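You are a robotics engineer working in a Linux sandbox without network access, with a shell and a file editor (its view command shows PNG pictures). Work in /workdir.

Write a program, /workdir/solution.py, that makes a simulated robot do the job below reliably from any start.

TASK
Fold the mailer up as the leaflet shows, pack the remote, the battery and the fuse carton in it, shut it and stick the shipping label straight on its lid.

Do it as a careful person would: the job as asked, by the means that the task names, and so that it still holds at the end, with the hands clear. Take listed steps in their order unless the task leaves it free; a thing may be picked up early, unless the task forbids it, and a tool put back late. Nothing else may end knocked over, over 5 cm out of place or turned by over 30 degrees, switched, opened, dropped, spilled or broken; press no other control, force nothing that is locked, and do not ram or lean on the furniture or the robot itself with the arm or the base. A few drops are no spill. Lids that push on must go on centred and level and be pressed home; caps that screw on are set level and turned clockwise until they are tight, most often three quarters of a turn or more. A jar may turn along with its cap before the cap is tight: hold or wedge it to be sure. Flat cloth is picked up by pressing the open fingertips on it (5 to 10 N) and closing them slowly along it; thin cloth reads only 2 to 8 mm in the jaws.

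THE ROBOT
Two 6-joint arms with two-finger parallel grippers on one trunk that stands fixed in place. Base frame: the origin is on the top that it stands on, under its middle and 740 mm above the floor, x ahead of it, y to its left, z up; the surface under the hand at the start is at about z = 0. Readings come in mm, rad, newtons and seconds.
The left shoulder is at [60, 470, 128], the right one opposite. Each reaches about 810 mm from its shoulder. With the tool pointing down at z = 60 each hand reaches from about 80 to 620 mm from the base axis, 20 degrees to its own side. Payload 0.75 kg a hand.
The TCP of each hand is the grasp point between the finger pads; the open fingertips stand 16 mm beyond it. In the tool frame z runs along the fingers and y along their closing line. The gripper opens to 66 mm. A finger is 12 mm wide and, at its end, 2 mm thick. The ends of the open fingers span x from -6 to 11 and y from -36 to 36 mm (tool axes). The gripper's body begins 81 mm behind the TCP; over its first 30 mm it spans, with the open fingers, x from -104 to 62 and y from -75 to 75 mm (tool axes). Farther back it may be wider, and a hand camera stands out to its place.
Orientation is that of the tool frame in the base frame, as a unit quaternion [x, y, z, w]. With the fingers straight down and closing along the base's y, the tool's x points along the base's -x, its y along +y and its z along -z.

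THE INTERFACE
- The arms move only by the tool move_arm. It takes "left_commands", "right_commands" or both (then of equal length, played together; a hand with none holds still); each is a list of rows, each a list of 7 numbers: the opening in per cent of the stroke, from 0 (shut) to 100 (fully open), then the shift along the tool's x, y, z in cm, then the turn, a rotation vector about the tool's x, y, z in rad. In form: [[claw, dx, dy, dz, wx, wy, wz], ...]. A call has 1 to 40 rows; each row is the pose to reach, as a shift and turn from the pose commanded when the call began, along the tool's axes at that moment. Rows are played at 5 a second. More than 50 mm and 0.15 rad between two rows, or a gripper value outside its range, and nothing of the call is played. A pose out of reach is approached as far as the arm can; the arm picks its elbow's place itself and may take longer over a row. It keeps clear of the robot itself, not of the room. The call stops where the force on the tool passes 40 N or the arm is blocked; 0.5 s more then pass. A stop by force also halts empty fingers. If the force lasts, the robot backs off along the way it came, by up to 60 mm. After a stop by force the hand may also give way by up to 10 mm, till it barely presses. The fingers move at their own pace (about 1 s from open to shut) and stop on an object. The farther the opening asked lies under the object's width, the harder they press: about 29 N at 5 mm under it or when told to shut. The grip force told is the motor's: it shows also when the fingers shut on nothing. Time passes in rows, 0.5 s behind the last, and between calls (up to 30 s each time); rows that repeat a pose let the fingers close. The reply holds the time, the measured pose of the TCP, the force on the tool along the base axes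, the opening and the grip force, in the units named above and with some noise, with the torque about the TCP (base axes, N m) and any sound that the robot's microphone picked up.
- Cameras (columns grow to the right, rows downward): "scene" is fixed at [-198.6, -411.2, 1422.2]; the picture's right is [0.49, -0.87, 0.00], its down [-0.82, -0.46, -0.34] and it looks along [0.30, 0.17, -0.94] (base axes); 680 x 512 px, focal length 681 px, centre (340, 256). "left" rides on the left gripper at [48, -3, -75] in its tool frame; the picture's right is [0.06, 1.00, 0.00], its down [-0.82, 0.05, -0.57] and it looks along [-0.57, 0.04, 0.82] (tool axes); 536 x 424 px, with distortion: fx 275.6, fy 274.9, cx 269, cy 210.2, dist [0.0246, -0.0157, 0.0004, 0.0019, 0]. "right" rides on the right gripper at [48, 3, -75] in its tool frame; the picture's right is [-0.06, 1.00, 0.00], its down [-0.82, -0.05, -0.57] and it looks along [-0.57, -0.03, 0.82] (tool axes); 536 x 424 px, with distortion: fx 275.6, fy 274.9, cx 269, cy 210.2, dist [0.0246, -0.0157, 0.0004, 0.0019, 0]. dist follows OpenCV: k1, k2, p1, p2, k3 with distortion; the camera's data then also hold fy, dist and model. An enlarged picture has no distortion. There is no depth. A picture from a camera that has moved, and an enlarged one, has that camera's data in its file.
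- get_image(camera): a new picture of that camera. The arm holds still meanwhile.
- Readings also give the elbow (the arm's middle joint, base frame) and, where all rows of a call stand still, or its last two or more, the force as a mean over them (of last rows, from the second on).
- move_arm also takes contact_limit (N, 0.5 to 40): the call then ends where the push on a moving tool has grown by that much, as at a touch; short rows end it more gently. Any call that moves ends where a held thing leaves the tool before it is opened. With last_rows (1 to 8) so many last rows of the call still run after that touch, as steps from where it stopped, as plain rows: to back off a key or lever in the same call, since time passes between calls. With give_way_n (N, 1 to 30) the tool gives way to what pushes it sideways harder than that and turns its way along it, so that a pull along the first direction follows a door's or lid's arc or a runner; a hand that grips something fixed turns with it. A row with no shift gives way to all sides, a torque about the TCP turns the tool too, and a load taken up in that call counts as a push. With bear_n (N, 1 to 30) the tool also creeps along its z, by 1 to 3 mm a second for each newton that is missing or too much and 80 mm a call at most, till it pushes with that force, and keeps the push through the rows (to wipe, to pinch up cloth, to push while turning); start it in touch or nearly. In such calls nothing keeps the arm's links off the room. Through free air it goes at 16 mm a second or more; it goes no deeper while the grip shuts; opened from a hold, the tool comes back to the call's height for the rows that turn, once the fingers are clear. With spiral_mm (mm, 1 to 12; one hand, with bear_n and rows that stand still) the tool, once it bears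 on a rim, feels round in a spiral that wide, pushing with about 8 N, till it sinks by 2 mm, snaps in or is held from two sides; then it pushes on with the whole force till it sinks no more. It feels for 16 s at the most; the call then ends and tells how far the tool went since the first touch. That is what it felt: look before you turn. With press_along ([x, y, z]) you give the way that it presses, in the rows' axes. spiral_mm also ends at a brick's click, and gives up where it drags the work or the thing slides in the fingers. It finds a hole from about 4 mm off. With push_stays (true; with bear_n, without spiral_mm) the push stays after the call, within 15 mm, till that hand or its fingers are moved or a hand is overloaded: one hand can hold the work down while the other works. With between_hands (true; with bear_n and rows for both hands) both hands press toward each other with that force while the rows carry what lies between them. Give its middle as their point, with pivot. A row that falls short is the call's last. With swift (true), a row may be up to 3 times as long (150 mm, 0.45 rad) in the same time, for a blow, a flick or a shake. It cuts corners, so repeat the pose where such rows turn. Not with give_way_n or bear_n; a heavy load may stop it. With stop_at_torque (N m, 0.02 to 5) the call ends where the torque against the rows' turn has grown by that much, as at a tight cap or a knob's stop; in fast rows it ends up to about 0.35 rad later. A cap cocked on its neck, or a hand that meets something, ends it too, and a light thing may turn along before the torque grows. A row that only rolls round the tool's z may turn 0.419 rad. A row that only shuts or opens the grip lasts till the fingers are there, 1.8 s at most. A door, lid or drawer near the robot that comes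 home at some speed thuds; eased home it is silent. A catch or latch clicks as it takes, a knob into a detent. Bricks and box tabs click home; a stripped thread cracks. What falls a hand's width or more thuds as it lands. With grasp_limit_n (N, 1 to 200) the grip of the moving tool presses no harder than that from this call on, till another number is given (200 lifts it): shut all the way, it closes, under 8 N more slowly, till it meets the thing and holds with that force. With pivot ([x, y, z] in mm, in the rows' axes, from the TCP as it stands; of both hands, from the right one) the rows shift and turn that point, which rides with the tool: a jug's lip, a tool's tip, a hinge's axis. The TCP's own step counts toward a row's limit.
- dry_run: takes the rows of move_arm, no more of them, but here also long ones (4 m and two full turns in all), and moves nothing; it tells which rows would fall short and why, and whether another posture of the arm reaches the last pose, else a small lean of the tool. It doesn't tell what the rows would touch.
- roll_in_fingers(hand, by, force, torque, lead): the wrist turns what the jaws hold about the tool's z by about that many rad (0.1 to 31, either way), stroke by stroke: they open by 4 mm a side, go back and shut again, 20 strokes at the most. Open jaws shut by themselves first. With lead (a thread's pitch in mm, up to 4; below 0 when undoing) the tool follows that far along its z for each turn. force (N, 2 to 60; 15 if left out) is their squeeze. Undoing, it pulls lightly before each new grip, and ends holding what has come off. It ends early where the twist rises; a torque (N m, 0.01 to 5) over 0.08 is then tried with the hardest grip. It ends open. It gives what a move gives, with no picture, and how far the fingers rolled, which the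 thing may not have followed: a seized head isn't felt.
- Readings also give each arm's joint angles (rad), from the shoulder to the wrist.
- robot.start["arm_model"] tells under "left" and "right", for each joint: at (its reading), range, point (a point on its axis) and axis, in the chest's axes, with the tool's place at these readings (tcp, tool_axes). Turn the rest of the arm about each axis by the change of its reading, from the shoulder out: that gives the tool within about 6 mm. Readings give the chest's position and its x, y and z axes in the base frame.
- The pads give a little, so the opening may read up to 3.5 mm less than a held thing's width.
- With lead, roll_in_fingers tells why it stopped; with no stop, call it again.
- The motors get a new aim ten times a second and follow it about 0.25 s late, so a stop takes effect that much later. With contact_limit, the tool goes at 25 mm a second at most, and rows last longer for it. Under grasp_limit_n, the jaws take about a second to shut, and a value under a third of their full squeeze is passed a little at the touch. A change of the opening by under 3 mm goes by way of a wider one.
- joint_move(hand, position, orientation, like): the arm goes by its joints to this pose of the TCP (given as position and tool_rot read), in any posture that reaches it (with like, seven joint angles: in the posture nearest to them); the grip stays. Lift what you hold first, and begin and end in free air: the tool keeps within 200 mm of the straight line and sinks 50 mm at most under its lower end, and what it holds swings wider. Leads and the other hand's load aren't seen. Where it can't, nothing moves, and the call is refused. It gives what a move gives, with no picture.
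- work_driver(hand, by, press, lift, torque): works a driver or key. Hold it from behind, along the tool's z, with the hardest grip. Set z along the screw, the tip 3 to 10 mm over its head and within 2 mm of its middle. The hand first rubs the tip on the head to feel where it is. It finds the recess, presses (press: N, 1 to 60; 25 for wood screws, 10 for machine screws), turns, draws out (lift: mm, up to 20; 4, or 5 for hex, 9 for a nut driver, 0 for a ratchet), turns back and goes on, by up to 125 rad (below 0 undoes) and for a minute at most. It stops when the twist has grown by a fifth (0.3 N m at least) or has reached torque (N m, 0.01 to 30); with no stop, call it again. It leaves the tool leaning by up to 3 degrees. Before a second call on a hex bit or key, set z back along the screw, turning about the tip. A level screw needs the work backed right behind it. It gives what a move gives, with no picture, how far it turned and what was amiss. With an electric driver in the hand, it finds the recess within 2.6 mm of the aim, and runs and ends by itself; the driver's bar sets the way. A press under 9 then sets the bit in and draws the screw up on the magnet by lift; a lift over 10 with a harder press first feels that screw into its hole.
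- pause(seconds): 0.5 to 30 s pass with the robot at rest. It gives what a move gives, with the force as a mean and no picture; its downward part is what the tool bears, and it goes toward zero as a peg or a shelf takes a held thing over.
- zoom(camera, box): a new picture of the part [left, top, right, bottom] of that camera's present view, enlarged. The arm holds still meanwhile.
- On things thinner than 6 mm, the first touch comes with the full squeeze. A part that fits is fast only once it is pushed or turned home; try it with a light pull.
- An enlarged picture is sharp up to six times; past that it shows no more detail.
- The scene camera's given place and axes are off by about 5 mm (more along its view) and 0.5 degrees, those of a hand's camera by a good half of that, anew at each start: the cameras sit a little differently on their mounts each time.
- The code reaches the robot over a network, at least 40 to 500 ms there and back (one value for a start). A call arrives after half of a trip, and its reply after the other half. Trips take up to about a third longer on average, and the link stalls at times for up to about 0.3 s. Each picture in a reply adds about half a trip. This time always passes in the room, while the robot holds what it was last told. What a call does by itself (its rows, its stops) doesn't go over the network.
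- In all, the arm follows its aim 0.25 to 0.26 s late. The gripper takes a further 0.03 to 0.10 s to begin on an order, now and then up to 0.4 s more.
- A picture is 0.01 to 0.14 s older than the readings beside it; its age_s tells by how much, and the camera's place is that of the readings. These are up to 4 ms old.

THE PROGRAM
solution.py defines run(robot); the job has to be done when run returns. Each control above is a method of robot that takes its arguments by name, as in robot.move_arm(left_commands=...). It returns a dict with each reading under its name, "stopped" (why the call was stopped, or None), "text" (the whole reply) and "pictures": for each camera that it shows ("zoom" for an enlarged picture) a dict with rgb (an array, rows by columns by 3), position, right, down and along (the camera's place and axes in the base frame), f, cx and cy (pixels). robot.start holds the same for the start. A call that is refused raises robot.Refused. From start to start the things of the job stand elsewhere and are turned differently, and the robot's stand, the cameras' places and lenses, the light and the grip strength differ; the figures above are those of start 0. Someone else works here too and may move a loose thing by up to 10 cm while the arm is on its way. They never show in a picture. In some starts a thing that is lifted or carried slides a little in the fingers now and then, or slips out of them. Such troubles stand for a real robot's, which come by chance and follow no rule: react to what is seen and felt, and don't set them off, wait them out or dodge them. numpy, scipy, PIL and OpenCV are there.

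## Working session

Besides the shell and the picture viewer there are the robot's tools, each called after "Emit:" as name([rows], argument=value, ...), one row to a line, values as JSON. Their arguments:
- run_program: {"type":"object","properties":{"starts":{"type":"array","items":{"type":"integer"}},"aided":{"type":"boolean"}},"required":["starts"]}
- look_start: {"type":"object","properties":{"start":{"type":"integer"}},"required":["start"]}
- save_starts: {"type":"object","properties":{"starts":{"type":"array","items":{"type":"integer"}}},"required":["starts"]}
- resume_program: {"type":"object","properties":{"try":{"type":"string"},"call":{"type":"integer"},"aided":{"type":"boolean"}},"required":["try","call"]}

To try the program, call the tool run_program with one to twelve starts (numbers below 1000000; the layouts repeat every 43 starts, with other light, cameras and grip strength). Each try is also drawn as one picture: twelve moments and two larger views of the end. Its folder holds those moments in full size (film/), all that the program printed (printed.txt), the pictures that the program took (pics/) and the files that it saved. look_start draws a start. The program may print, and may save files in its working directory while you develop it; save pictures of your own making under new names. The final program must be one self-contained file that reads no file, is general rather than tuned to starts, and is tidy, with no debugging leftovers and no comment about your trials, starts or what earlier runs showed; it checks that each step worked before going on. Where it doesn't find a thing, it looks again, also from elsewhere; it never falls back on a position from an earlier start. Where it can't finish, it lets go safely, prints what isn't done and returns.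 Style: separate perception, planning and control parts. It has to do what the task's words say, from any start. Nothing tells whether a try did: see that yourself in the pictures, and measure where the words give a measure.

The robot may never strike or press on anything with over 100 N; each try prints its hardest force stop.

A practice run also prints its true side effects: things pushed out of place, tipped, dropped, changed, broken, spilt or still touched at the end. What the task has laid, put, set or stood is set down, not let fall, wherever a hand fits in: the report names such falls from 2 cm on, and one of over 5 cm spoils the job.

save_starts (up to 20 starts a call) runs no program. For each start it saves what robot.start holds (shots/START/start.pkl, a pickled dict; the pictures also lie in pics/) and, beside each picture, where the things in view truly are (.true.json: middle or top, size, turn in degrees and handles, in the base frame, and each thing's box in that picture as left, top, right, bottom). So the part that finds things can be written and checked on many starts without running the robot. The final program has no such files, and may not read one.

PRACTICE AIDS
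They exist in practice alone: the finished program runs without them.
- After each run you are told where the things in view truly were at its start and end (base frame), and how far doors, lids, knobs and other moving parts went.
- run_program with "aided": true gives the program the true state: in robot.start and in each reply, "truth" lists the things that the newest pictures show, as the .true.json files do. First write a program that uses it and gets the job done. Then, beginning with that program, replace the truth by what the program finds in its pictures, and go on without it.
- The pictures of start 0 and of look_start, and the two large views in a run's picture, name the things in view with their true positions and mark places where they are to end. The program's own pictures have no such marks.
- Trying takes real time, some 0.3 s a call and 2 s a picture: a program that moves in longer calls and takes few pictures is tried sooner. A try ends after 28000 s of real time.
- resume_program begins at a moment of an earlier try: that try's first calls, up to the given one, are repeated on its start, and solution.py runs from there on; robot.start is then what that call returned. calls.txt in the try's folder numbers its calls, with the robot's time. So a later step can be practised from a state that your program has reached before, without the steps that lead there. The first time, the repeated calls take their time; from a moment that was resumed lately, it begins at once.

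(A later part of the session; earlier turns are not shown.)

```bash
cd /workdir; cat src/30_planning.py src/40_control.py
```

```text
# ======================================================================
# Planning: ways for the hands, and the room that they need
# ======================================================================
JOINT_LOW, JOINT_HIGH = vec(-3.0, -1.7, -3.0, -2.95, 0.2, -2.95), vec(3.0, 1.2, 2.95, 2.95, 2.15, 2.95)
REACH = 600
AMPLE = 14  # mm to spare beyond which more is no better
FAST = 235
DOWN = np.diag([1., -1, -1])
MIRROR = vec(-1, 1, 1)


class Way:
    """A point on a hand's way: its frame, the opening in mm, and the force in N to push with."""

    def __init__(self, frame, opening, push=(0, 0, 0)):
        self.frame, self.opening, self.push = frame, opening, vec(*push)

    def but(self, up=0, opening=None, push=(0, 0, 0)):
        return Way(self.frame.shifted(UP * up), self.opening if opening is None else opening, push)

    def placed(self, frame):
        return Way(frame @ self.frame, self.opening, frame.R @ self.push)

    def on_side_of(self, hand):
        if hand == 'right':
            return self
        return Way(Frame(self.frame.p * MIRROR, MIRROR[:, None] * self.frame.R * (1, -1, 1)), self.opening, self.push * MIRROR)

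    def points(self):
        return self.frame(np.concatenate([GRIPPER_WIRE, *both_fingers(FINGER_WIRE, self.opening)]))


def hand_axes(lean, camera):
    """The axes of a hand that leans toward (x, y) by so many degrees, with its camera on the side of this bearing."""
    return rot(vec(-lean[1], lean[0], 0) * DEG) @ rot_z(camera * DEG) @ DOWN


def way(point, lean=(0, 0), camera=0, opening=0, finger=(0, 0), push=(0, 0, 0)):
    """The way that puts the middle of the fingertips at a point, or else the tip that lies toward `finger`."""
    R = hand_axes(lean, camera)
    return Way(Frame(vec(*point) - R[:, 1] * np.sign(R[:2, 1] @ finger) * opening / 2, R), opening, push)


HOME = way((230, 15, 250), (10, 0), 0, STROKE)
BESIDE = way((170, -70, 150), (10, -4), 0, 40)


class Plan:
    """A step's moves in the mailer's frame. The worker's and the helper's ways each have +u on their own side."""

    def __init__(self, hand):
        self.hand, self.moves, self.result, self.done = hand, [], {}, set()
        self.worker = self.helper = HOME

    def go(self, worker=(), helper=(), brace=0, **how):
        """Adds a move. With `brace`, the helper leans against that share of the worker's push."""
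        if brace:
            helper = [self.helper.but(push=self.helper.push * UP + brace * w.push * (1, -1, 0)) for w in worker]
        self.worker, self.helper = [self.worker, *worker][-1], [self.helper, *helper][-1]
        ways = {hand: [w.on_side_of(hand) for w in ways]
                for hand, ways in ((self.hand, worker), (OTHER[self.hand], helper)) if ways}
        self.moves.append((ways, how))

    def hold(self, spot, force):
        """The helper, from above this spot, pins it down."""
        self.go(helper=[spot.but(12)], learn=0.4)
        self.go(helper=[spot.but(push=-UP * force * share) for share in (0, 0.5, 1)], speed=50)

    def leave(self, worker=(), helper=()):
        self.go([*worker, HOME], [*helper, HOME], speed=FAST)

    def expect(self, angles):
        self.result.update(as_seen_by(self.hand, angles))

    def ways(self):
        return {hand: [w for ways, _ in self.moves for w in ways.get(hand, ())] for hand in HANDS}


def pose_of(frame):
    return vec(*frame.p[:2], frame.yaw)


def carried(points, poses):
    """The points as each pose (x, y, yaw) on the table carries them."""
    flat = (points[:, 0] + 1j * points[:, 1]) * np.exp(1j * poses[:, 2:]) + poses[:, :1] + 1j * poses[:, 1:2]
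    return np.stack(np.broadcast_arrays(flat.real, flat.imag, points[:, 2]), -1)


def undersides(points, cell=12):
    """Of the points over each small square of the table, the lowest."""
    points = points[points[:, 2].argsort()]
    return points[np.unique((points[:, :2] // cell) @ (1, 1000), return_index=True)[1]]


def swept(ways):
    return undersides(np.concatenate([w.points() for some in ways.values() for w in some]))


def reach_slack(ways, poses=np.zeros((1, 3))):
    """For each pose of the ways' frame, about how many mm the arms have to spare in reach and joint range."""
    slack = np.full(len(poses), np.inf)
    for hand, some in ways.items():
        frames = [w.frame @ Frame(-TIP) for w in some]
        tcp = Frame(carried(np.array([f.p for f in frames]), poses), rot_z(poses[:, 2:]) @ np.array([f.R for f in frames]))
        q, wrist = inverse(hand, tcp), tcp.p - tcp.R[..., 2] * WRIST_TO_TCP - SHOULDER[hand]
        slack = np.min([slack, REACH - np.linalg.norm(wrist, axis=-1).max(1),
                        150 * np.minimum(q - JOINT_LOW, JOINT_HIGH - q).min((1, 2))], 0)
    return slack


class Room:
    """What stands on the table: for each thing its height and every place's distance from it."""
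    MARGIN = 12

    def __init__(self, things=()):
        self.things = dict(things)

    def adding(self, name, covered, height):
        outside, inside = (cv2.distanceTransform(mask.astype('u1'), cv2.DIST_L2, 5) for mask in (~covered, covered))
        return Room({**self.things, name: (height, (np.minimum(outside, 1000) - inside) * MAP_STEP)})

    def without(self, *names):
        return Room({name: thing for name, thing in self.things.items() if name not in names})

    def only(self, *names):
        return Room({name: self.things[name] for name in names if name in self.things})

    def gaps(self, points):
        cells = np.moveaxis(map_cells(points), -1, 0)[::-1]
        gaps = np.full(points.shape[:-1], 500.0)
        for height, distance in self.things.values():
            near = points[..., 2] < height + 60
            found = map_coordinates(distance, cells[:, near], order=1, mode='nearest')
            gaps[near] = np.minimum(gaps[near], np.maximum(found, points[near][:, 2] - height))
        return gaps

    def slack(self, ways, poses=np.zeros((1, 3)), also=np.zeros((0, 3))):
        """For each pose of the ways' frame, the mm to spare for the arms, and for further points that go along."""
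        gaps = self.gaps(carried(undersides(np.r_[swept(ways), also]), poses)).min(1)
        return np.minimum(gaps - self.MARGIN, reach_slack(ways, poses))


def fixtures(clear, mailer, items, label):
    """The room without the loose things: whatever is neither clear table nor one of them counts as tall."""
    bases = [SHOULDER[hand] for hand in HANDS]
    known = clear | map_area(mailer.frame(SLABS['blank'].points), 25) | map_area(feeder_outline(label), 40) | map_discs(bases, 175)
    for name, frame in items.items():
        known |= map_area(frame(rectangle(ITEMS[name])), 30)
    tall = cv2.morphologyEx((~known).astype('u1'), cv2.MORPH_OPEN, np.ones((7, 7))) > 0
    room = Room().adding('tall', tall | map_discs([np.zeros(3)], 50), 1000)
    return room.adding('plates', map_discs(bases, 125), 25).adding('bases', map_discs(bases, 85), 200)


def furnish(room, items, label):
    room = room.adding('feeder', map_area(feeder_outline(label)) | map_area(label(rectangle(LABEL))), FEEDER[2])
    for name, frame in items.items():
        room = room.adding(name, map_area(frame(rectangle(ITEMS[name]))), ITEMS[name][2])
    return room


# ---- Where the mailer should stand, and how it gets there
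BEST_STATION = vec(300, 0, -90 * DEG)
STATIONS = BEST_STATION + corners(np.arange(-60, 61, 15), np.arange(-165, 166, 15), np.arange(-35, 36, 7) * DEG)


def coming_steps(mailer, count=9):
    """For each of the next steps, the ways to choose from, and points on the mailer as it should be by then."""
    for later in range(count):
        plans = next_plans(mailer)
        if later and next_step(mailer)[0] is break_side:
            del plans[1:]
        if plans:
            yield [plan.ways() for plan in plans], mailer.points()
            mailer = mailer.changed(None, plans[0].result, plans[0].done)


def best_station(room, steps):
    """The pose with room for the first of the steps and, as far as can be, for those after it."""
    poses = STATIONS
    score = -np.linalg.norm((poses - BEST_STATION) * (1, 1, 300), axis=1) / 40
    for later, (choices, points) in enumerate(steps):
        slack = np.minimum(np.max([room.slack(ways, poses, points) for ways in choices], 0), AMPLE)
        if later:
            score += 0.8 ** later * (np.maximum(slack, 0) + 20 * (slack > 3))
        else:
            good = slack > slack.max() - 8
            poses, score = poses[good], (score + 2 * slack)[good]
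    return poses[score.argmax()]


def slide_path(room, mailer, goal):
    """Poses that take the mailer to the goal, well clear of what is fixed and if possible of the items."""
    start, middle = pose_of(mailer.frame), vec(0, 50, 0)
    points = undersides(mailer.points(), 20) - middle
    fixed, loose = room.without(*ITEMS), room.only(*ITEMS)
    turn, tries = wrap(goal[2] - start[2]), []
    for by in [turn] + [turn - np.sign(turn) * 2 * np.pi] * int(abs(turn) > 2):
        ends = np.array([start, (*goal[:2], start[2] + by)])
        ends[:, :2] = carried(middle[None], ends)[:, 0, :2]
        share = np.linspace(0, 1, 12 + int(abs(by) * 9))
        waves = np.sin(np.pi * share[:, None] * np.arange(1, 6))

        def path(x):
            return np.linspace(*ends, len(share)) + waves @ x.reshape(-1, 3) / (1, 1, 250)

        def misfit(x):
            moved = carried(points, path(x))
            return np.r_[np.maximum(30 - fixed.gaps(moved).min(1), 0), 0.1 * np.maximum(30 - loose.gaps(moved).min(1), 0),
                         0.2 * (np.diff(path(x), axis=0) * (1, 1, 250)).ravel()]

        fit = least_squares(misfit, np.zeros(15), x_scale=30, max_nfev=20)
        tries.append((fit.cost, path(fit.x)))
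    poses = min(tries, key=lambda t: t[0])[1]
    return np.c_[carried(-middle[None], poses)[:, 0, :2], poses[:, 2]]


# Inner corners of the flat mailer: where a fingertip is set down, and where it then lodges.
NOOKS = {'behind': ((164, 75, 0), (153.5, 64.5, 0)), 'before': ((164, -75, 0), (153.5, -64.5, 0)),
         'tuck': ((101, 254, 0), (90, 246, 0)), 'thumb': ((0, -137, 0), (0, -123, 0))}
NOOK_PAIRS = [('behind', 'before'), ('tuck', 'before'), ('behind', 'thumb'), ('tuck', 'thumb')]


def arms_apart(tips):
    """For rows of places of both hands, how far each is from the other arm, seen from above."""
    gaps = []
    for hand in HANDS:
        arm, to = ((tips[h] - SHOULDER[hand])[:, :2] for h in (hand, OTHER[hand]))
        share = np.clip((arm * to).sum(1) / (arm * arm).sum(1), 0, 1)
        gaps.append(np.linalg.norm(to - arm * share[:, None], axis=1))
    return np.min(gaps, 0)


def run_length(slack):
    """The last index up to which there is room, and the least slack till then."""
    end = np.argmax(np.r_[slack, -1] < 0) - 1
    return end, slack[:end + 1].min(initial=AMPLE)


def nook_posture(room, hand, track):
    """The axes in which a hand can follow a nook farthest, and its slack along the track."""
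    options = []
    x, y, _ = SHOULDER[hand] - track[:12, 1].mean(0)
    for lean, veer, camera in product((16, 5), (0, -35, 35), (90, -90)):
        bearing = np.arctan2(y, x) / DEG + veer
        tip = way((0, 0, 0), rot_z(bearing * DEG)[:2, 0] * lean, bearing + camera)
        slack = np.min([room.slack({hand: [tip]}, track[:, lodged]) for lodged in (0, 1)], 0)
        options.append((run_length(slack), tip.frame.R, slack))
    return max(options, key=lambda option: option[0])[1:]


def cage(room, path):
    """How far along the path two fingertips in facing nooks can take the flat mailer, and the moves for that."""
    tracks = {(nook, s): carried(np.array(NOOKS[nook]) * (s, 1, 1), path) for nook, s in product(NOOKS, (1, -1))}
    postures = {(hand, nook): nook_posture(room, hand, tracks[nook]) for hand, nook in product(HANDS, tracks)}

    def merit(nooks):
        apart = arms_apart({hand: tracks[nook][:, 1] for hand, nook in nooks.items()})
        return run_length(np.min([apart - 195, *(postures[pair][1] for pair in nooks.items())], 0))

    def tip(hand, i, lodged, push=(0, 0, 0)):
        return Way(Frame(tracks[nooks[hand]][i, lodged], postures[hand, nooks[hand]][0]), 0, push)

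    def entering(hand):
        outside, lodged = tracks[nooks[hand]][0]
        drag = 4.3 * unit(lodged - outside) - 5 * UP
        return ([tip(hand, 0, 0).but(up) for up in (7, 3, 1)] + [tip(hand, 0, 0, -3 * UP)]
                + [tip(hand, 0, 0, drag), tip(hand, 0, 1, drag), pressing(hand, 0)])

    def pressing(hand, i):
        own, other = (tracks[nooks[h]][:, 1] for h in (hand, OTHER[hand]))
        return tip(hand, i, 1, 3.5 * unit(other[i] - own[i]) + 4.7 * unit(np.gradient(own, axis=0)[i]) * (0 < i < end) - 5 * UP)

    nooks = max((dict(zip(hands, zip(pair, (s, -s)))) for pair, s, hands in product(NOOK_PAIRS, (1, -1), (HANDS, HANDS[::-1]))), key=merit)
    end = merit(nooks)[0]
    return end, [({hand: [tip(hand, 0, 0).but(130)] for hand in HANDS}, dict(speed=FAST, by_joints=True)),
                 ({hand: [tip(hand, 0, 0).but(16)] for hand in HANDS}, dict(speed=FAST, learn=0.4)),
                 ({hand: entering(hand) for hand in HANDS}, dict(speed=35)),
                 ({hand: [pressing(hand, i) for i in range(1, end + 1)] for hand in HANDS}, dict(speed=90)),
                 ({hand: [tip(hand, end, 1).but(up) for up in (0, 3, 8, 130)] for hand in HANDS}, {})]


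def tow(room, mailer, path):
    """The path's end, and the moves that take the mailer there by its standing front wall."""
    options = []
    for hand in HANDS:
        def grip(i, angle, up, opening):
            return wall_grip(angle, 40).but(up, opening).on_side_of(hand).placed(on_table(*path[i]))

        front, aside = mailer.angles['front'], BESIDE.on_side_of(hand)
        moves = [([aside.placed(mailer.frame), grip(0, front, 45, 40), grip(0, front, 0, 40)], dict(speed=FAST, learn=0.3)),
                 ([grip(0, 88, 0, 20)], {}), ([grip(0, 88, 0, 0)], {}),
                 ([grip(i, 88, 1, 0) for i in range(len(path))], dict(speed=80, turn=0.25)),
                 ([grip(-1, 88, 0, 30)], {}), ([grip(-1, 88, 45, 30), aside.placed(on_table(*path[-1]))], dict(speed=FAST))]
        options.append((room.slack({hand: [w for ways, _ in moves for w in ways]})[0], [({hand: ways}, how) for ways, how in moves]))
    return len(path) - 1, max(options, key=lambda option: option[0])[1]


# ======================================================================
# Control
# ======================================================================
class Blocked(Exception):
    """A force, or the end of their reach, stopped the hands."""


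class CannotGoOn(Exception):
    """The job can't be finished."""


class Arm:
    """Turns true hand frames into commands, allowing for the joints' errors, friction and give."""
    PLAY = vec(2.8, 16, 9.2, 3.3, 4, 3.3) / 1000
    STIFFNESS = vec(170, 270, 320, 65, 200, 50) * 1000
    ENDS = vec(-3.03, -1.79, 0.05, -3.03, -1.81, -3.03), vec(3.03, 1.21, 3.08, 3.03, 2.18, 3.03)

    def __init__(self, hand, reply):
        self.hand, self.model = hand, ArmModel(hand)
        self.read(reply)
        self.mount = self.told_mount = (self.tcp @ Frame(TIP)).inverse() @ View(reply['pictures'][hand]).frame
        self.sent = self.tcp
        self.aim = Way(self.frame, min(self.width, STROKE))
        self.wanted, self.lean, self.bias = self.q, np.zeros(6), np.zeros(6)

    def read(self, reply):
        self.tcp = Frame(reply[self.hand + '_position'], Rotation.from_quat(reply[self.hand + '_tool_rot']).as_matrix())
        self.q = inverse(self.hand, self.tcp)
        self.width = reply[self.hand + '_width']

    @property
    def frame(self):
        return self.model.frame(self.q)

    def command(self, way):
        q = self.model.angles(way.frame)
        give = np.zeros(6)
        if way.push.any():
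            here = forward(self.hand, q)(TIP)
            levers = np.array([forward(self.hand, q + d)(TIP) - here for d in np.eye(6) * 1e-4]) / 1e-4
            give = levers @ way.push / self.STIFFNESS
        pressing_in_place = way.push.any() and np.allclose(q, self.wanted, atol=1e-6)
        self.lean = np.clip(self.lean + (q - self.wanted) / 0.0015, -1, 1) * (not pressing_in_place)
        self.wanted = q
        out = np.linalg.norm((way.frame((0, 0, -150)) - SHOULDER[self.hand])[:2])
        sag = vec(0, (400 - out) * 3e-5, 0, 0, 0, 0)
        return forward(self.hand, np.clip(q + self.lean * self.PLAY + give + sag - self.bias, *self.ENDS))

    def camera(self, q):
        return self.model.frame(q) @ self.model.camera_turn @ self.mount

    def by_joints(self, ways):
        """The same ways with others between them, so that each joint turns evenly."""
        route = [self.aim]
        for goal in ways:
            ends = route[-1].frame, goal.frame
            a, b = map(self.model.angles, ends)
            count = int(np.abs(b - a).max() / 0.14) + 2
            for q, z in zip(np.linspace(a, b, count)[1:-1], np.linspace(ends[0].p[2], ends[1].p[2], count)[1:-1]):
                frame = self.model.frame(q)
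                route.append(Way(frame.shifted(UP * max(z - frame.p[2], 0)), goal.opening))
            route.append(goal)
        return route[1:]

    def rest(self):
        """The command that leaves the joints where they are, with no pull against their friction."""
        self.lean = np.zeros(6)
        return self.command(self.aim)

    def rows(self, commands):
        steps = [(self.sent.inverse() @ w.frame, np.clip(w.opening / STROKE, 0, 1) * 100) for w in commands]
        return [[float(x) for x in (claw, *step.p / 10, *rot_vector(step.R))] for step, claw in steps]


ROW_LIMITS = vec(49, 0.146)


def step_size(a, b, limits):
    step = a.frame.inverse() @ b.frame
    return max(vec(np.linalg.norm(step.p), np.linalg.norm(rot_vector(step.R))) / limits)


def rows_between(last, goal, limits):
    return max(1, int(np.ceil(max(step_size(last[hand], goal[hand], limits) for hand in HANDS) - 0.02)))


class Rig:
    """Both arms, the cameras and the microphone."""

    def __init__(self, robot):
        self.robot, self.clicks = robot, 0
        self.arms = {hand: Arm(hand, robot.start) for hand in HANDS}
        self.scene = View(robot.start['pictures']['scene'])

    def __getitem__(self, hand):
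        return self.arms[hand]

    def commands(self, ways, speed, turn):
        """Each hand's commanded frame and opening, row by row."""
        rows, legs = [], max(map(len, ways.values()), default=1)
        for i in range(legs):
            last = {hand: self[hand].aim for hand in HANDS}
            goal = {hand: ways[hand][i] if i < len(ways.get(hand, ())) else last[hand] for hand in HANDS}
            count = rows_between(last, goal, (speed / 5, turn / 5))
            eased = [count - 0.45, count - 0.13] if i == legs - 1 and rows_between(last, goal, (9, 0.04)) > count else []
            for k in vec(*range(1, count), *eased, count) / count:
                rows.append({})
                for hand, arm in self.arms.items():
                    a, b = last[hand], goal[hand]
                    arm.aim = Way(a.frame.toward(b.frame, k), b.opening, a.push + (b.push - a.push) * k)
                    rows[-1][hand] = Way(arm.command(arm.aim) if hand in ways else arm.rest(), b.opening)
        return rows

    def within_limits(self, rows):
        """The row last sent and these, with others between them where a step is longer than the robot takes."""
        fine = [{hand: Way(self[hand].sent, 0) for hand in HANDS}]
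        for row in rows:
            last, parts = fine[-1], rows_between(fine[-1], row, ROW_LIMITS)
            fine += [{hand: Way(last[hand].frame.toward(w.frame, (i + 1) / parts), w.opening) for hand, w in row.items()}
                     for i in range(parts)]
        return fine

    def play(self, rows):
        """Plays the rows. Where a call ends early for a harmless reason, the next one takes up from there."""
        while rows:
            rows = self.within_limits(rows)
            reply = self.robot.move_arm(**{hand + '_commands': self[hand].rows([row[hand] for row in rows[1:41]]) for hand in HANDS})
            self.clicks += (reply.get('heard') or '').count('click')
            let_go = re.search(r'stopped in row (\d+).*left the tool', reply['text'])
            short = re.findall(r'(left|right) hand out of reach.*?row (\d+).*?short by ([\d.]+) mm and ([\d.]+) rad', reply['text'])
            played = max(1, int(let_go[1]) - 1) if let_go else int(short[0][1]) if short else min(40, len(rows) - 1)
            missed = {hand: max(vec(float(shift), float(turn)) / ROW_LIMITS) for hand, _, shift, turn in short}
            for hand, arm in self.arms.items():
                arm.read(reply)
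                before, last = rows[played - 1][hand], rows[played][hand]
                share = min(missed.get(hand, 0) / max(step_size(before, last, ROW_LIMITS), 1e-6), 1)
                arm.sent = arm.tcp if reply['stopped'] else last.frame.toward(before.frame, share)
            if (reply['stopped'] and not let_go) or max(missed.values(), default=0) > 0.45:
                for arm in self.arms.values():
                    arm.wanted, arm.aim = arm.q, Way(arm.frame, arm.aim.opening)
                raise Blocked(reply['stopped'] or 'a pose is out of reach')
            rows = rows[played + 1:]

    def move(self, ways, speed=160, turn=0.68, learn=0, wait=0, by_joints=False):
        """Takes the hands through their ways together, at mm and rad a second; learns that share of the final error."""
        if by_joints:
            ways = {hand: self[hand].by_joints(some) for hand, some in ways.items()}
        self.play(self.commands(ways, speed, turn))
        for hand in ways:
            if not self[hand].aim.push.any():
                self[hand].bias += learn * np.clip(self[hand].q - self[hand].wanted, -0.015, 0.015)
        if wait:
            self.play(self.commands({}, speed, turn) * int(wait * 5))

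    def perform(self, moves, frame=Frame()):
        for ways, how in moves:
            self.move({hand: [w.placed(frame) for w in some] for hand, some in ways.items()}, **how)

    def swing(self, hand, *ways, learn=0):
        self.move({hand: ways}, FAST, 0.73, learn, by_joints=True)

    def let_go(self):
        """Both hands ease off, open a little and rise."""
        loose = {hand: Way(arm.frame, min(arm.width + 12, STROKE)) for hand, arm in self.arms.items()}
        self.move({hand: [w] * 3 + [w.but(max(170 - w.frame.p[2], 0))] for hand, w in loose.items()}, speed=80)

    def look(self, hand):
        """A view from a hand's camera, with the frame that it truly has."""
        arm = self[hand]
        view = View(self.robot.get_image(camera=hand)['pictures'][hand])
        view.hand, view.q = hand, inverse(hand, view.frame @ arm.told_mount.inverse() @ Frame(-TIP))
        view.frame = arm.camera(view.q)
        if arm.mount is not arm.told_mount:
            self.hide_fingers(view)
        return view

    def hide_fingers(self, view):
        arm = self[view.hand]
        for finger in both_fingers(FINGER, arm.width):
            view.hide((view.frame @ arm.mount.inverse())(finger))

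    def overview(self):
        """The scene camera's view of the table, enlarged."""
        at = self.scene.project(corners((-60, 700), (-600, 600), [0]))
        height, width = self.scene.free.shape
        box = [int(x) for x in (*np.maximum(at.min(0), 0), *np.minimum(at.max(0), (width, height)))]
        return View(self.robot.zoom(camera='scene', box=box)['pictures']['zoom'], self.scene.frame)
```

```bash
cd /workdir; cat src/33_steps.py
```

```text
# ---- The folds. Card springs back by nearly half, so each crease is taken far past its final angle and held there.
OUTER, RIM, INNER, WING = ('outer', 1), ('rim', 1), ('inner', 1), ('wing', 1)
BACKWARD = (0, -1)


def touch(panel, point, angles, force=(0, 0, 0), **hand):
    """The way to a point of a panel, with a push; both are given as for the panel lying flat."""
    frame = panel_frame(panel, angles)
    return way(frame(point), push=frame.R @ force, **hand)


def wall_grip(angle, u):
    return touch('front', (u, -109, CARD / 2), {'front': angle}, lean=(8, 0))


def raise_front(plan, angles):
    """Pins the floor, pries the front wall's edge off the table by friction, then gets under it and folds it over."""
    pin, edge = way((-50, 32, 2.5), (30, 30), -90), vec(50, -129.5, 0)
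    pry = dict(lean=(0, -10), opening=STROKE, finger=BACKWARD)

    def under(angle, force=0, opening=STROKE):
        return touch('front', (50, -115, 0), {'front': angle}, UP * force, lean=(0, -22), opening=opening, finger=BACKWARD)

    plan.go([way((50, -138, 100), **pry)], [way((110, 20, 110), (20, 22), -90), pin.but(45)], speed=FAST)
    plan.hold(pin, 27)
    if angles['front'] < 14:
        plan.go([way(edge + (0, -6, z), **pry) for z in (20, 10)], learn=0.4)
        plan.go([way(edge + (0, v, 0), push=(0, force, -5), **pry) for v, force in ((-6, 0), (0, 0), (1, 18))], brace=0.4, speed=30)
        plan.go([touch('front', edge + (0, 1, 0.2), {'front': a}, (0, 18, 4.5 * min(1, a / 12)), **pry)
                 for a in (1.4, 5, *np.linspace(10, 55, 6))], brace=0.4, speed=50)
        plan.go([touch('front', edge - (0, 14, 0), {'front': 55}, **pry)], brace=0.4, speed=80)
    plan.go([way((50, -138, z), (0, -22), 0, STROKE, BACKWARD) for z in (55, 6)])
    plan.go([under(6)] + [under(a, min(5.5, a / 10), np.interp(a, (60, 100), (66, 36))) for a in np.linspace(25, 140, 7)]
            + [under(149, 6.5, 34)], brace=0.5, speed=80, wait=6)
    plan.go([under(a, 0, 40) for a in (128, 110, 93, 75)], brace=0.5)
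    plan.expect({'front': 84})
    plan.leave([plan.worker.but(50)], [pin, pin.but(95), way((130, 20, 150), (20, 22), -90)])


def raise_back(plan, angles):
    """Breaks the back crease by lifting the floor at the front wall, then folds wall and lid over by a wing."""
    pin, side_pin = way((60, 100, 2.5), (30, 5), -90), way((222, 10, 2.5), (22, 0), 0, STROKE)
    hook = dict(lean=(22, 18), camera=-20, opening=STROKE, finger=(0.34, 0.94))

    def grip(lift, opening, out=48):
        hinge = Frame((0, 59, CARD / 2), rot_x(-lift * DEG))
        point = hinge(panel_frame('front', angles)((45, -59 - out, CARD / 2)) - hinge.p)
        return way(point, (8, angles['front'] - 90 + lift), 0, opening, push=UP * min(lift / 6, 2.3))

    def under(angle, force=0):
        return touch(WING, (100, 215, 0), {'back': angle}, UP * force, **hook)

    if angles['back'] < 12:
        plan.go([grip(0, 40, 110), grip(0, 40)], [pin.but(110), pin.but(25)], speed=FAST)
        plan.hold(pin, 20)
        plan.go([grip(0, 0)])
        plan.go([grip(a, 0) for a in (10, 20, 32, 45)], speed=80, wait=1.5)
        plan.go([grip(30, 0), grip(20, 0).but()])
        plan.go(helper=[pin, pin.but(4), pin.but(40), side_pin.but(70)])
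        plan.go([grip(10, 0).but(), grip(0, 0)], speed=60)
        plan.hold(side_pin, 25)
        plan.go([grip(0, 40)])
        plan.go([grip(0, 40, 100)])
    else:
        plan.go(helper=[side_pin.but(100)], speed=FAST)
        plan.hold(side_pin, 25)
        plan.go([way((200, 200, 130), **hook)])
    start = max(angles['back'] - 12, 8)
    plan.go([way((125, 215, 115), **hook), way((110, 246, 95), **hook), way((110, 246, 15), **hook)])
    plan.go([under(start)] + [under(a, min(2, a / 25)) for a in np.linspace(start + 17, 151, 10)], brace=0.5, speed=120, wait=6)
    plan.go([under(a) for a in (135, 115, 95, 75)], brace=0.5)
    plan.expect({'back': 82})
    plan.leave([way((195, 105, 190), **hook)], [side_pin, side_pin.but(30)])


def fold_ears(plan, angles):
    """Pins the floor, with the hand keeping the lid back, and pushes this side's ears in with shut fingers."""
    pin, aside = way((40, 25, 2.5), (10, 10), 90), way((190, -20, 130), (22, -5), 60)
    over, low = way((45, -15, 100), (10, -5), 90), way((40, -8, 25), (10, 0), 90)
    between = way((185, -10, 110), (30, 0), 10)
    plan.go([between] * 3, [aside, over, low], speed=FAST)
    plan.hold(pin, 25)
    for wall, end, postures in (('back', 1, ((40, 30, 28), (0, -7, -8), (20, 37, 40))),
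                                ('front', -1, ((0, 19, 27), (-25, -16, -2), (0, 50, 42)))):
        ear = wall + ' ear', 1

        def behind(angle, out=None, height=20 + 4 * end, force=0):
            point = (95 + (out or np.interp(angle, (0, 60), (50, 43))), end * (59 + height), -4)
            *lean, camera = (np.interp(angle, (0, 50, 90), some) for some in postures)
            slope = 64 if wall == 'back' else np.interp(angle, (0, 20, 90, 120), (angles[wall], 82, 80, 68))
            return touch(ear, point, {ear: angle, wall: slope}, UP * force, lean=lean, camera=camera)

        if angles[ear] < EAR_IN:
            start = min(angles[ear], 40) - 28
            plan.go([behind(start + 50, 80, 88), behind(start, 72, 88), behind(start, 58, 70), behind(start, 54)], learn=0.3)
            plan.go([behind(a, force=2.3 * (a > 10)) for a in np.linspace(start + 28, 142, 9)], brace=0.5, speed=70, wait=3)
            plan.go([behind(a) for a in (125, 106, 86, 65)] + [behind(50, 65, 40), behind(40, 75, 88)], brace=0.5, speed=100)
            plan.expect({ear: 85, wall: min(angles[wall], 70)})
    plan.leave([between] * 4, [pin, low, over, aside])


def under_side(outer, curl, u, force=0, v=0):
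    return touch(INNER, (u, v, 0), {OUTER: outer, RIM: curl / 2, INNER: curl / 2}, UP * force,
                 lean=(22, -8 * min(1, outer / 45)), camera=90, opening=STROKE, finger=(1, 0))


def break_side(plan, angles):
    """The helper lifts the mailer by its front wall, so that the worker gets under the side and bends it up."""
    def grip(up, opening, force=0):
        return wall_grip(88, 26).but(up, opening, -UP * force)

    found = wall_grip(angles['front'], 26)
    plan.go([way((256, -25, z), (20, 0), 90, STROKE, (1, 0)) for z in (130, 70, 8)],
            [BESIDE, found.but(50, 40), found.but(0, 40)], speed=FAST)
    for helper, speed in ((grip(0, 25), 160), (grip(0, 0), 160), (grip(30, 0), 60)):
        plan.go(helper=[helper], speed=speed)
    plan.go([under_side(4, 0, 238, v=-25)], speed=60)
    plan.go([under_side(a, 5, u, force, -25) for a, u, force in ((15, 234, 1), (30, 230, 1.5), (45, 228, 1.5), (60, 228, 1.5))],
            [grip(15, 0), grip(0, 0, 6), grip(0, 0, 7)], speed=70, wait=0.5)
    plan.go([under_side(40, 0, 228), under_side(16, 0, 234), under_side(14, 0, 262)], [grip(0, 0)])
    plan.go(helper=[grip(0, 30)])
    plan.expect({OUTER: 24, 'front': 84})
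    plan.leave([plan.worker.but(60)], [grip(50, 30), BESIDE])


def pull_upright(plan, role, wall, start):
    """One hand pinches a wall's ear and draws it down, so that the wall stands square. Gives the ways to let go."""
    ear, end = (wall + ' ear', 1), 1 if wall == 'back' else -1

    def grip(angle, opening, turned=88):
        return touch(ear, (138, end * 89, CARD / 2), {wall: angle, ear: turned}, lean=(6, -15 - 6 * end), camera=88, opening=opening)

    plan.go(**{role: [grip(85, 34, 80).but(62), grip(start, 34, 80)]})
    plan.go(**{role: [grip(start, 0, 80)]})
    plan.go(**{role: [grip((start + 90) / 2, 0), grip(91, 0).but(push=-3 * UP)]}, speed=40)
    return [grip(90, 12), grip(90, 26), grip(88, 26), grip(85, 26).but(62)]


def roll_side(plan, angles):
    """Raises this side, rolls its inner wall over the ears, and rocks the tabs into their slots."""
    pin = way((50, -5, 2.5), (8, -5), 90)

    def tip(finger, u, z, lean, opening, inward=0, down=4):
        return way((u, -2, z), (lean, -9), 88, opening, (finger, 0), (-inward, 0, -down))

    over = [tip(1, 98, 121, 22, 40, 2, 0), tip(1, 78, 116, 22, 34, 3, 1), tip(1, 61, 106, 22, 34, 3, 3),
            tip(1, 53, 90, 22, 30, 2), tip(1, 52, 80, 22, 30, 1)]
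    outer, curl = angles[OUTER], angles[RIM] + angles[INNER]
    if curl > 62:
        rise = [touch(OUTER, (163, -2, -7), {OUTER: a}, lean=np.interp(a, (40, 80), (34, 20)) * vec(1, 0), camera=88,
                      opening=STROKE, finger=(1, 0)) for a in np.linspace(outer - 5, 78, 4)]
        entry = [Way(rise[0].frame.shifted(by), STROKE) for by in ((45, 0, 95), (25, 0, 35), (0, 0, 0))]
    else:
        entry = [under_side(outer - 10, curl - 6, u) for u in (262, 234)]
        entry.insert(0, entry[0].but(max(130 - entry[0].frame.p[2], 0)))
        rise = [under_side(a, curl + 5, u, 1.4) for a, u in ((30, 230), (45, 226), (60, 222), (75, 220)) if a > outer]
        # At the end the inner finger takes over from the outer one, which then straddles the outer wall.
        rise += over[int(max(curl, 0) / 20):] + [tip(1, 52, 80, 22, 20, 1), tip(1, 52, 80, 20, 8, 1), tip(-1, 46, 84, 10, 8, 1)]
        rise += [tip(-1, 50, 94, 6, opening, 1, 3) for opening in (8, 18, 28, 38, 48, 58, 66)]
    first, aside = angles['outer', -1] < 70, way((190, -20, 130), (15, -10), 80)
    plan.go([aside.but(opening=34)], [aside, pin.but(98)], speed=FAST)
    plan.hold(pin, 25)
    for wall in ('front', 'back'):
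        if angles[wall] < 77 and curl <= 62:
            plan.go(pull_upright(plan, 'worker', wall, angles[wall]))
    plan.go(entry[:2], speed=FAST)
    plan.go(entry[2:] + rise, brace=0.5, speed=85)
    plan.go([tip(-1, 52, 80, 20, 66), tip(-1, 50, 78, 19, 56)], brace=0.5, speed=60)
    plan.go(helper=[pin, pin.but(6), way((70, -8, 90), (8, -8), 90)] + [aside] * (not first))
    way_out = []
    if first:
        plan.go(helper=pull_upright(plan, 'helper', 'front', 82))
        way_out = pull_upright(plan, 'helper', 'back', 79) + [aside]
    plan.go([tip(-1, *spot) for spot in ((50, 70, 18, 52), (52, 62, 13, 48), (54, 54, 8, 45), (58, 48, 4, 41), (63, 42, 2, 36))], speed=50)
    plan.go([tip(-1, *spot) for spot in ((69, 38, 2, 30), (76, 36, 2, 23), (82, 35, 3, 17), (88, 35, 4, 12))], speed=50)
    plan.go([tip(0, 95, 35, 4, 0)])
    plan.go([tip(0, 95, 35, 4, 0, down=force) for force in (14, 24)])
    plan.go([tip(0, 95, 35, -12, 0, down=24)], turn=0.3)
    plan.go([tip(0, 95, 35, -8, 16, down=0)])
    plan.go([tip(0, 95, 35, 4, opening, down=0) for opening in (20, 45)])
    plan.expect({OUTER: 90, RIM: 82, INNER: 98, ('front ear', 1): 90, ('back ear', 1): 90, 'front': 85, 'back': 86})
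    plan.done.add(('latched', plan.hand))
    plan.leave([plan.worker.but(80), aside.but(20, STROKE)], way_out)


def seat_rims(plan, angles):
    """Both hands press the rims down, which drives the tabs home."""
    spot = way((93, -18, 74), (11, -6))
    plan.go([spot.but(40), spot.but(14)], [spot.but(40), spot.but(14)], learn=0.4)
    for ways, how in (([spot.but(1), spot.but(push=-UP * 15)], dict(speed=40)), ([spot.but(push=-UP * 27)], dict(wait=0.5))):
        plan.go(ways, ways, **how)
    plan.leave([spot.but(1), spot.but(30)], [spot.but(1), spot.but(30)])
    plan.expect({(name, s): 90 for name in ('rim', 'inner') for s in (1, -1)})
    plan.done.add('seated')


def fold_wing(plan, angles):
    """Pins the floor, pushes this side's wing in with one finger and pinches it against the lid."""
    pin, aside = way((5, -13, 2.5), (2, -8), 90), way((190, -65, 130), (15, -8), 90)
    before = way((15, -65, 100), (2, -8), 90)

    def behind(angle, opening=STROKE, out=48, force=0):
        return touch(WING, (87.2 + out, 194, 0), {**angles, WING: angle}, UP * force, lean=(55, 8), opening=opening, finger=BACKWARD)

    start, between = angles[WING], way((220, 10, 150), (25, 8), 0, STROKE)
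    plan.go([between, behind(start + 30, out=110)], [aside, before, pin.but(92)], speed=FAST)
    plan.hold(pin, 25)
    plan.go([behind(start - 25, out=90), behind(start - 25, out=54)], learn=0.3)
    plan.go([behind(a, force=3 * (a > start + 10)) for a in np.linspace(start, 115, 7)], brace=0.5, speed=70)
    plan.go([behind(a, 48 * np.sin(a * DEG) + 5 + (160 - a) * 0.3) for a in np.linspace(125, 160, 5)], speed=50, wait=1.5)
    plan.go([behind(140, 50), behind(120), behind(100), behind(80), behind(60, out=70), behind(40, out=110)], brace=0.5, speed=110)
    plan.expect({WING: 91})
    plan.leave([between], [pin, pin.but(92), before, aside])


RIM_PIN = way((95.5, -10, 75), (47, 9), -90)
RIM_APPROACH = [way((200, -20, 140), (25, 8), -90), way((125, -10, 97), (47, 9), -90)]


def on_tuck(rise, tuck, out, lean, force=0, back=90, u=-45):
    """The way to the tuck flap's outer face, for the lid standing `rise` degrees above level."""
    return touch('tuck', (u, 244.5 + out, -1), {'back': back, 'lid': 180 - back - rise, 'tuck': tuck}, UP * force, lean=lean)


def crease_lid(plan, angles):
    """Holds the box by a rim, lays the lid down, bends the tuck flap over the front wall and then on by its edge."""
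    def on_edge(rise, tuck, lean, ahead=0):
        edge = panel_frame('tuck', {'back': 90, 'lid': 90 - rise, 'tuck': tuck})((-45, 309.3, 0))
        return way(edge - (0, 22 * np.tan((27 + lean) * DEG) + 1.5 + ahead, 22), (32, lean), push=vec(0, 3.5, -1) * (not ahead))

    start, bent = 180 - angles['back'] - angles['lid'], angles['tuck']
    plan.go([way((220, 80, 220), (25, 10))] + [on_tuck(start + 10, bent, 50, (38, 12), 0, angles['back'], u) for u in (160, 15)],
            RIM_APPROACH, speed=FAST, learn=0.4)
    plan.hold(RIM_PIN, 26)
    plan.go([on_tuck(rise, bent, np.interp(rise, (0, 90), (42, 50)), (32 + rise / 15, rise / 4 - 10), 2, u=rise * 0.66 - 45)
             for rise in (90, 80, 70, 60, 48, 36, 24, 12, 2) if rise < start + 5], brace=1, speed=80)
    plan.go([on_tuck(rise, max(tuck, bent), 48, (32, -12), 6) for rise, tuck in ((2, 20), (3, 40), (5, 60))], brace=1, speed=50, wait=1.5)
    plan.go([on_tuck(rise, tuck, 48, (32, -5)) for rise, tuck in ((4, 35), (15, 25), (30, 22), (42, 20))], brace=1, speed=120)
    plan.go([on_edge(50, 20, 0, 25), on_edge(34, 28, 8, 20)], brace=1, speed=120)
    plan.go([on_edge(*stage) for stage in ((34, 34, 8), (38, 55, 5), (44, 75, 0), (50, 95, -5), (56, 114, -8))], brace=1, speed=45, wait=1.5)
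    plan.go([on_edge(52, 90, -8, 1), on_edge(47, 66, -8, 1), on_edge(47, 60, -10, 20)], brace=1, speed=100)
    plan.expect({'lid': 45, 'tuck': 61})
    plan.leave([way((130, -115, 160), (25, -8))], [RIM_PIN, RIM_PIN.but(15), *RIM_APPROACH[::-1]])


def tuck_in(plan, angles):
    """Holds the box by a rim, folds the tuck flap under and lowers the lid till the flap is behind the front wall."""
    start, bent = 180 - angles['back'] - angles['lid'], angles['tuck']
    plan.go([on_tuck(start, bent - 25, 50, (32, -10), 0, angles['back'], u) for u in (120, -45)], RIM_APPROACH, speed=FAST, learn=0.3)
    plan.hold(RIM_PIN, 26)
    plan.go([on_tuck(rise, tuck, 46, (32, np.interp(tuck - rise, (30, 85), (-10, -22))), (tuck - bent) / 12, 88)
             for rise, tuck in ((start, bent), (start - 4, 85), (42, 100), (42, 113), (32, 112), (24, 109))], brace=1, speed=45)
    plan.go([on_tuck(23, 85, 42, (32, -22), 0, 88), way((-20, -95, 110), (20, -15))], brace=1)
    plan.expect({'lid': 70, 'tuck': 98})
    plan.leave([way((120, -95, 170), (15, -10))], [RIM_PIN, RIM_PIN.but(15), *RIM_APPROACH[::-1]])


def press_lid(plan, angles):
    """Pushes the lid home."""
    def on_lid(rise, force=0):
        return touch('lid', (0, 229.5, -1), {'back': 88, 'lid': 92 - rise}, UP * force, lean=(15, 0))

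    start = 180 - angles['back'] - angles['lid']
    plan.go([on_lid(start + 12).but(20), on_lid(start + 8)], RIM_APPROACH, speed=FAST)
    plan.hold(RIM_PIN, 20)
    plan.go([on_lid(rise) for rise in np.linspace(start, 3, 3)], speed=60)
    plan.go([on_lid(-1, 10)], wait=2)
    plan.expect({'lid': 181 - angles['back'], 'tuck': 86})
    plan.leave([on_lid(0), on_lid(0).but(50)], [RIM_PIN, RIM_PIN.but(15), *RIM_APPROACH[::-1]])


# The least angles at which a fold counts as made.
WALL_UP, WALL_STILL_UP, EAR_IN, WING_IN, TUCK_BENT = 68, 56, 70, 82, 48


def tuck_is_in(angles):
    """Whether the tuck flap's edge is behind the front wall and below its top."""
    edge = panel_frame('front', angles).local(panel_frame('tuck', angles)((0, 309.3, CARD / 2)))
    return edge[1] > -130 and edge[2] > 0


def next_step(mailer):
    """The leaflet's first step that is still to do and the hands that may do it; None once the mailer is shut."""
    angles = mailer.angles
    open_sides = [hand for hand in HANDS if ('latched', hand) not in mailer.done]
    for wall, step in (('front', raise_front), ('back', raise_back)):
        ears_out = max(angles[wall + ' ear', s] for s in (1, -1)) < 30
        if len(open_sides) == 2 and ears_out and angles[wall] < WALL_UP:
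            return step, HANDS
    for hand in open_sides:
        if min(angles[ear, SIDE[hand]] for ear in ('front ear', 'back ear')) < EAR_IN and angles['outer', SIDE[hand]] < 14:
            return fold_ears, [hand]
    if open_sides:
        raised = [hand for hand in open_sides if angles['outer', SIDE[hand]] >= 14]
        return (roll_side, raised) if raised else (break_side, open_sides)
    if 'seated' not in mailer.done:
        return seat_rims, HANDS[:1]
    for hand in HANDS:
        if angles['wing', SIDE[hand]] < WING_IN and angles['lid'] < 30:
            return fold_wing, [hand]
    if not tuck_is_in(angles):
        return (tuck_in if angles['tuck'] > TUCK_BENT else crease_lid), HANDS
    return (press_lid, HANDS) if angles['back'] + angles['lid'] < 177 else (None, ())


def next_plans(mailer):
    step, hands = next_step(mailer)
    plans = [Plan(hand) for hand in hands]
    for plan in plans:
        step(plan, as_seen_by(plan.hand, mailer.angles))
    return plans
```

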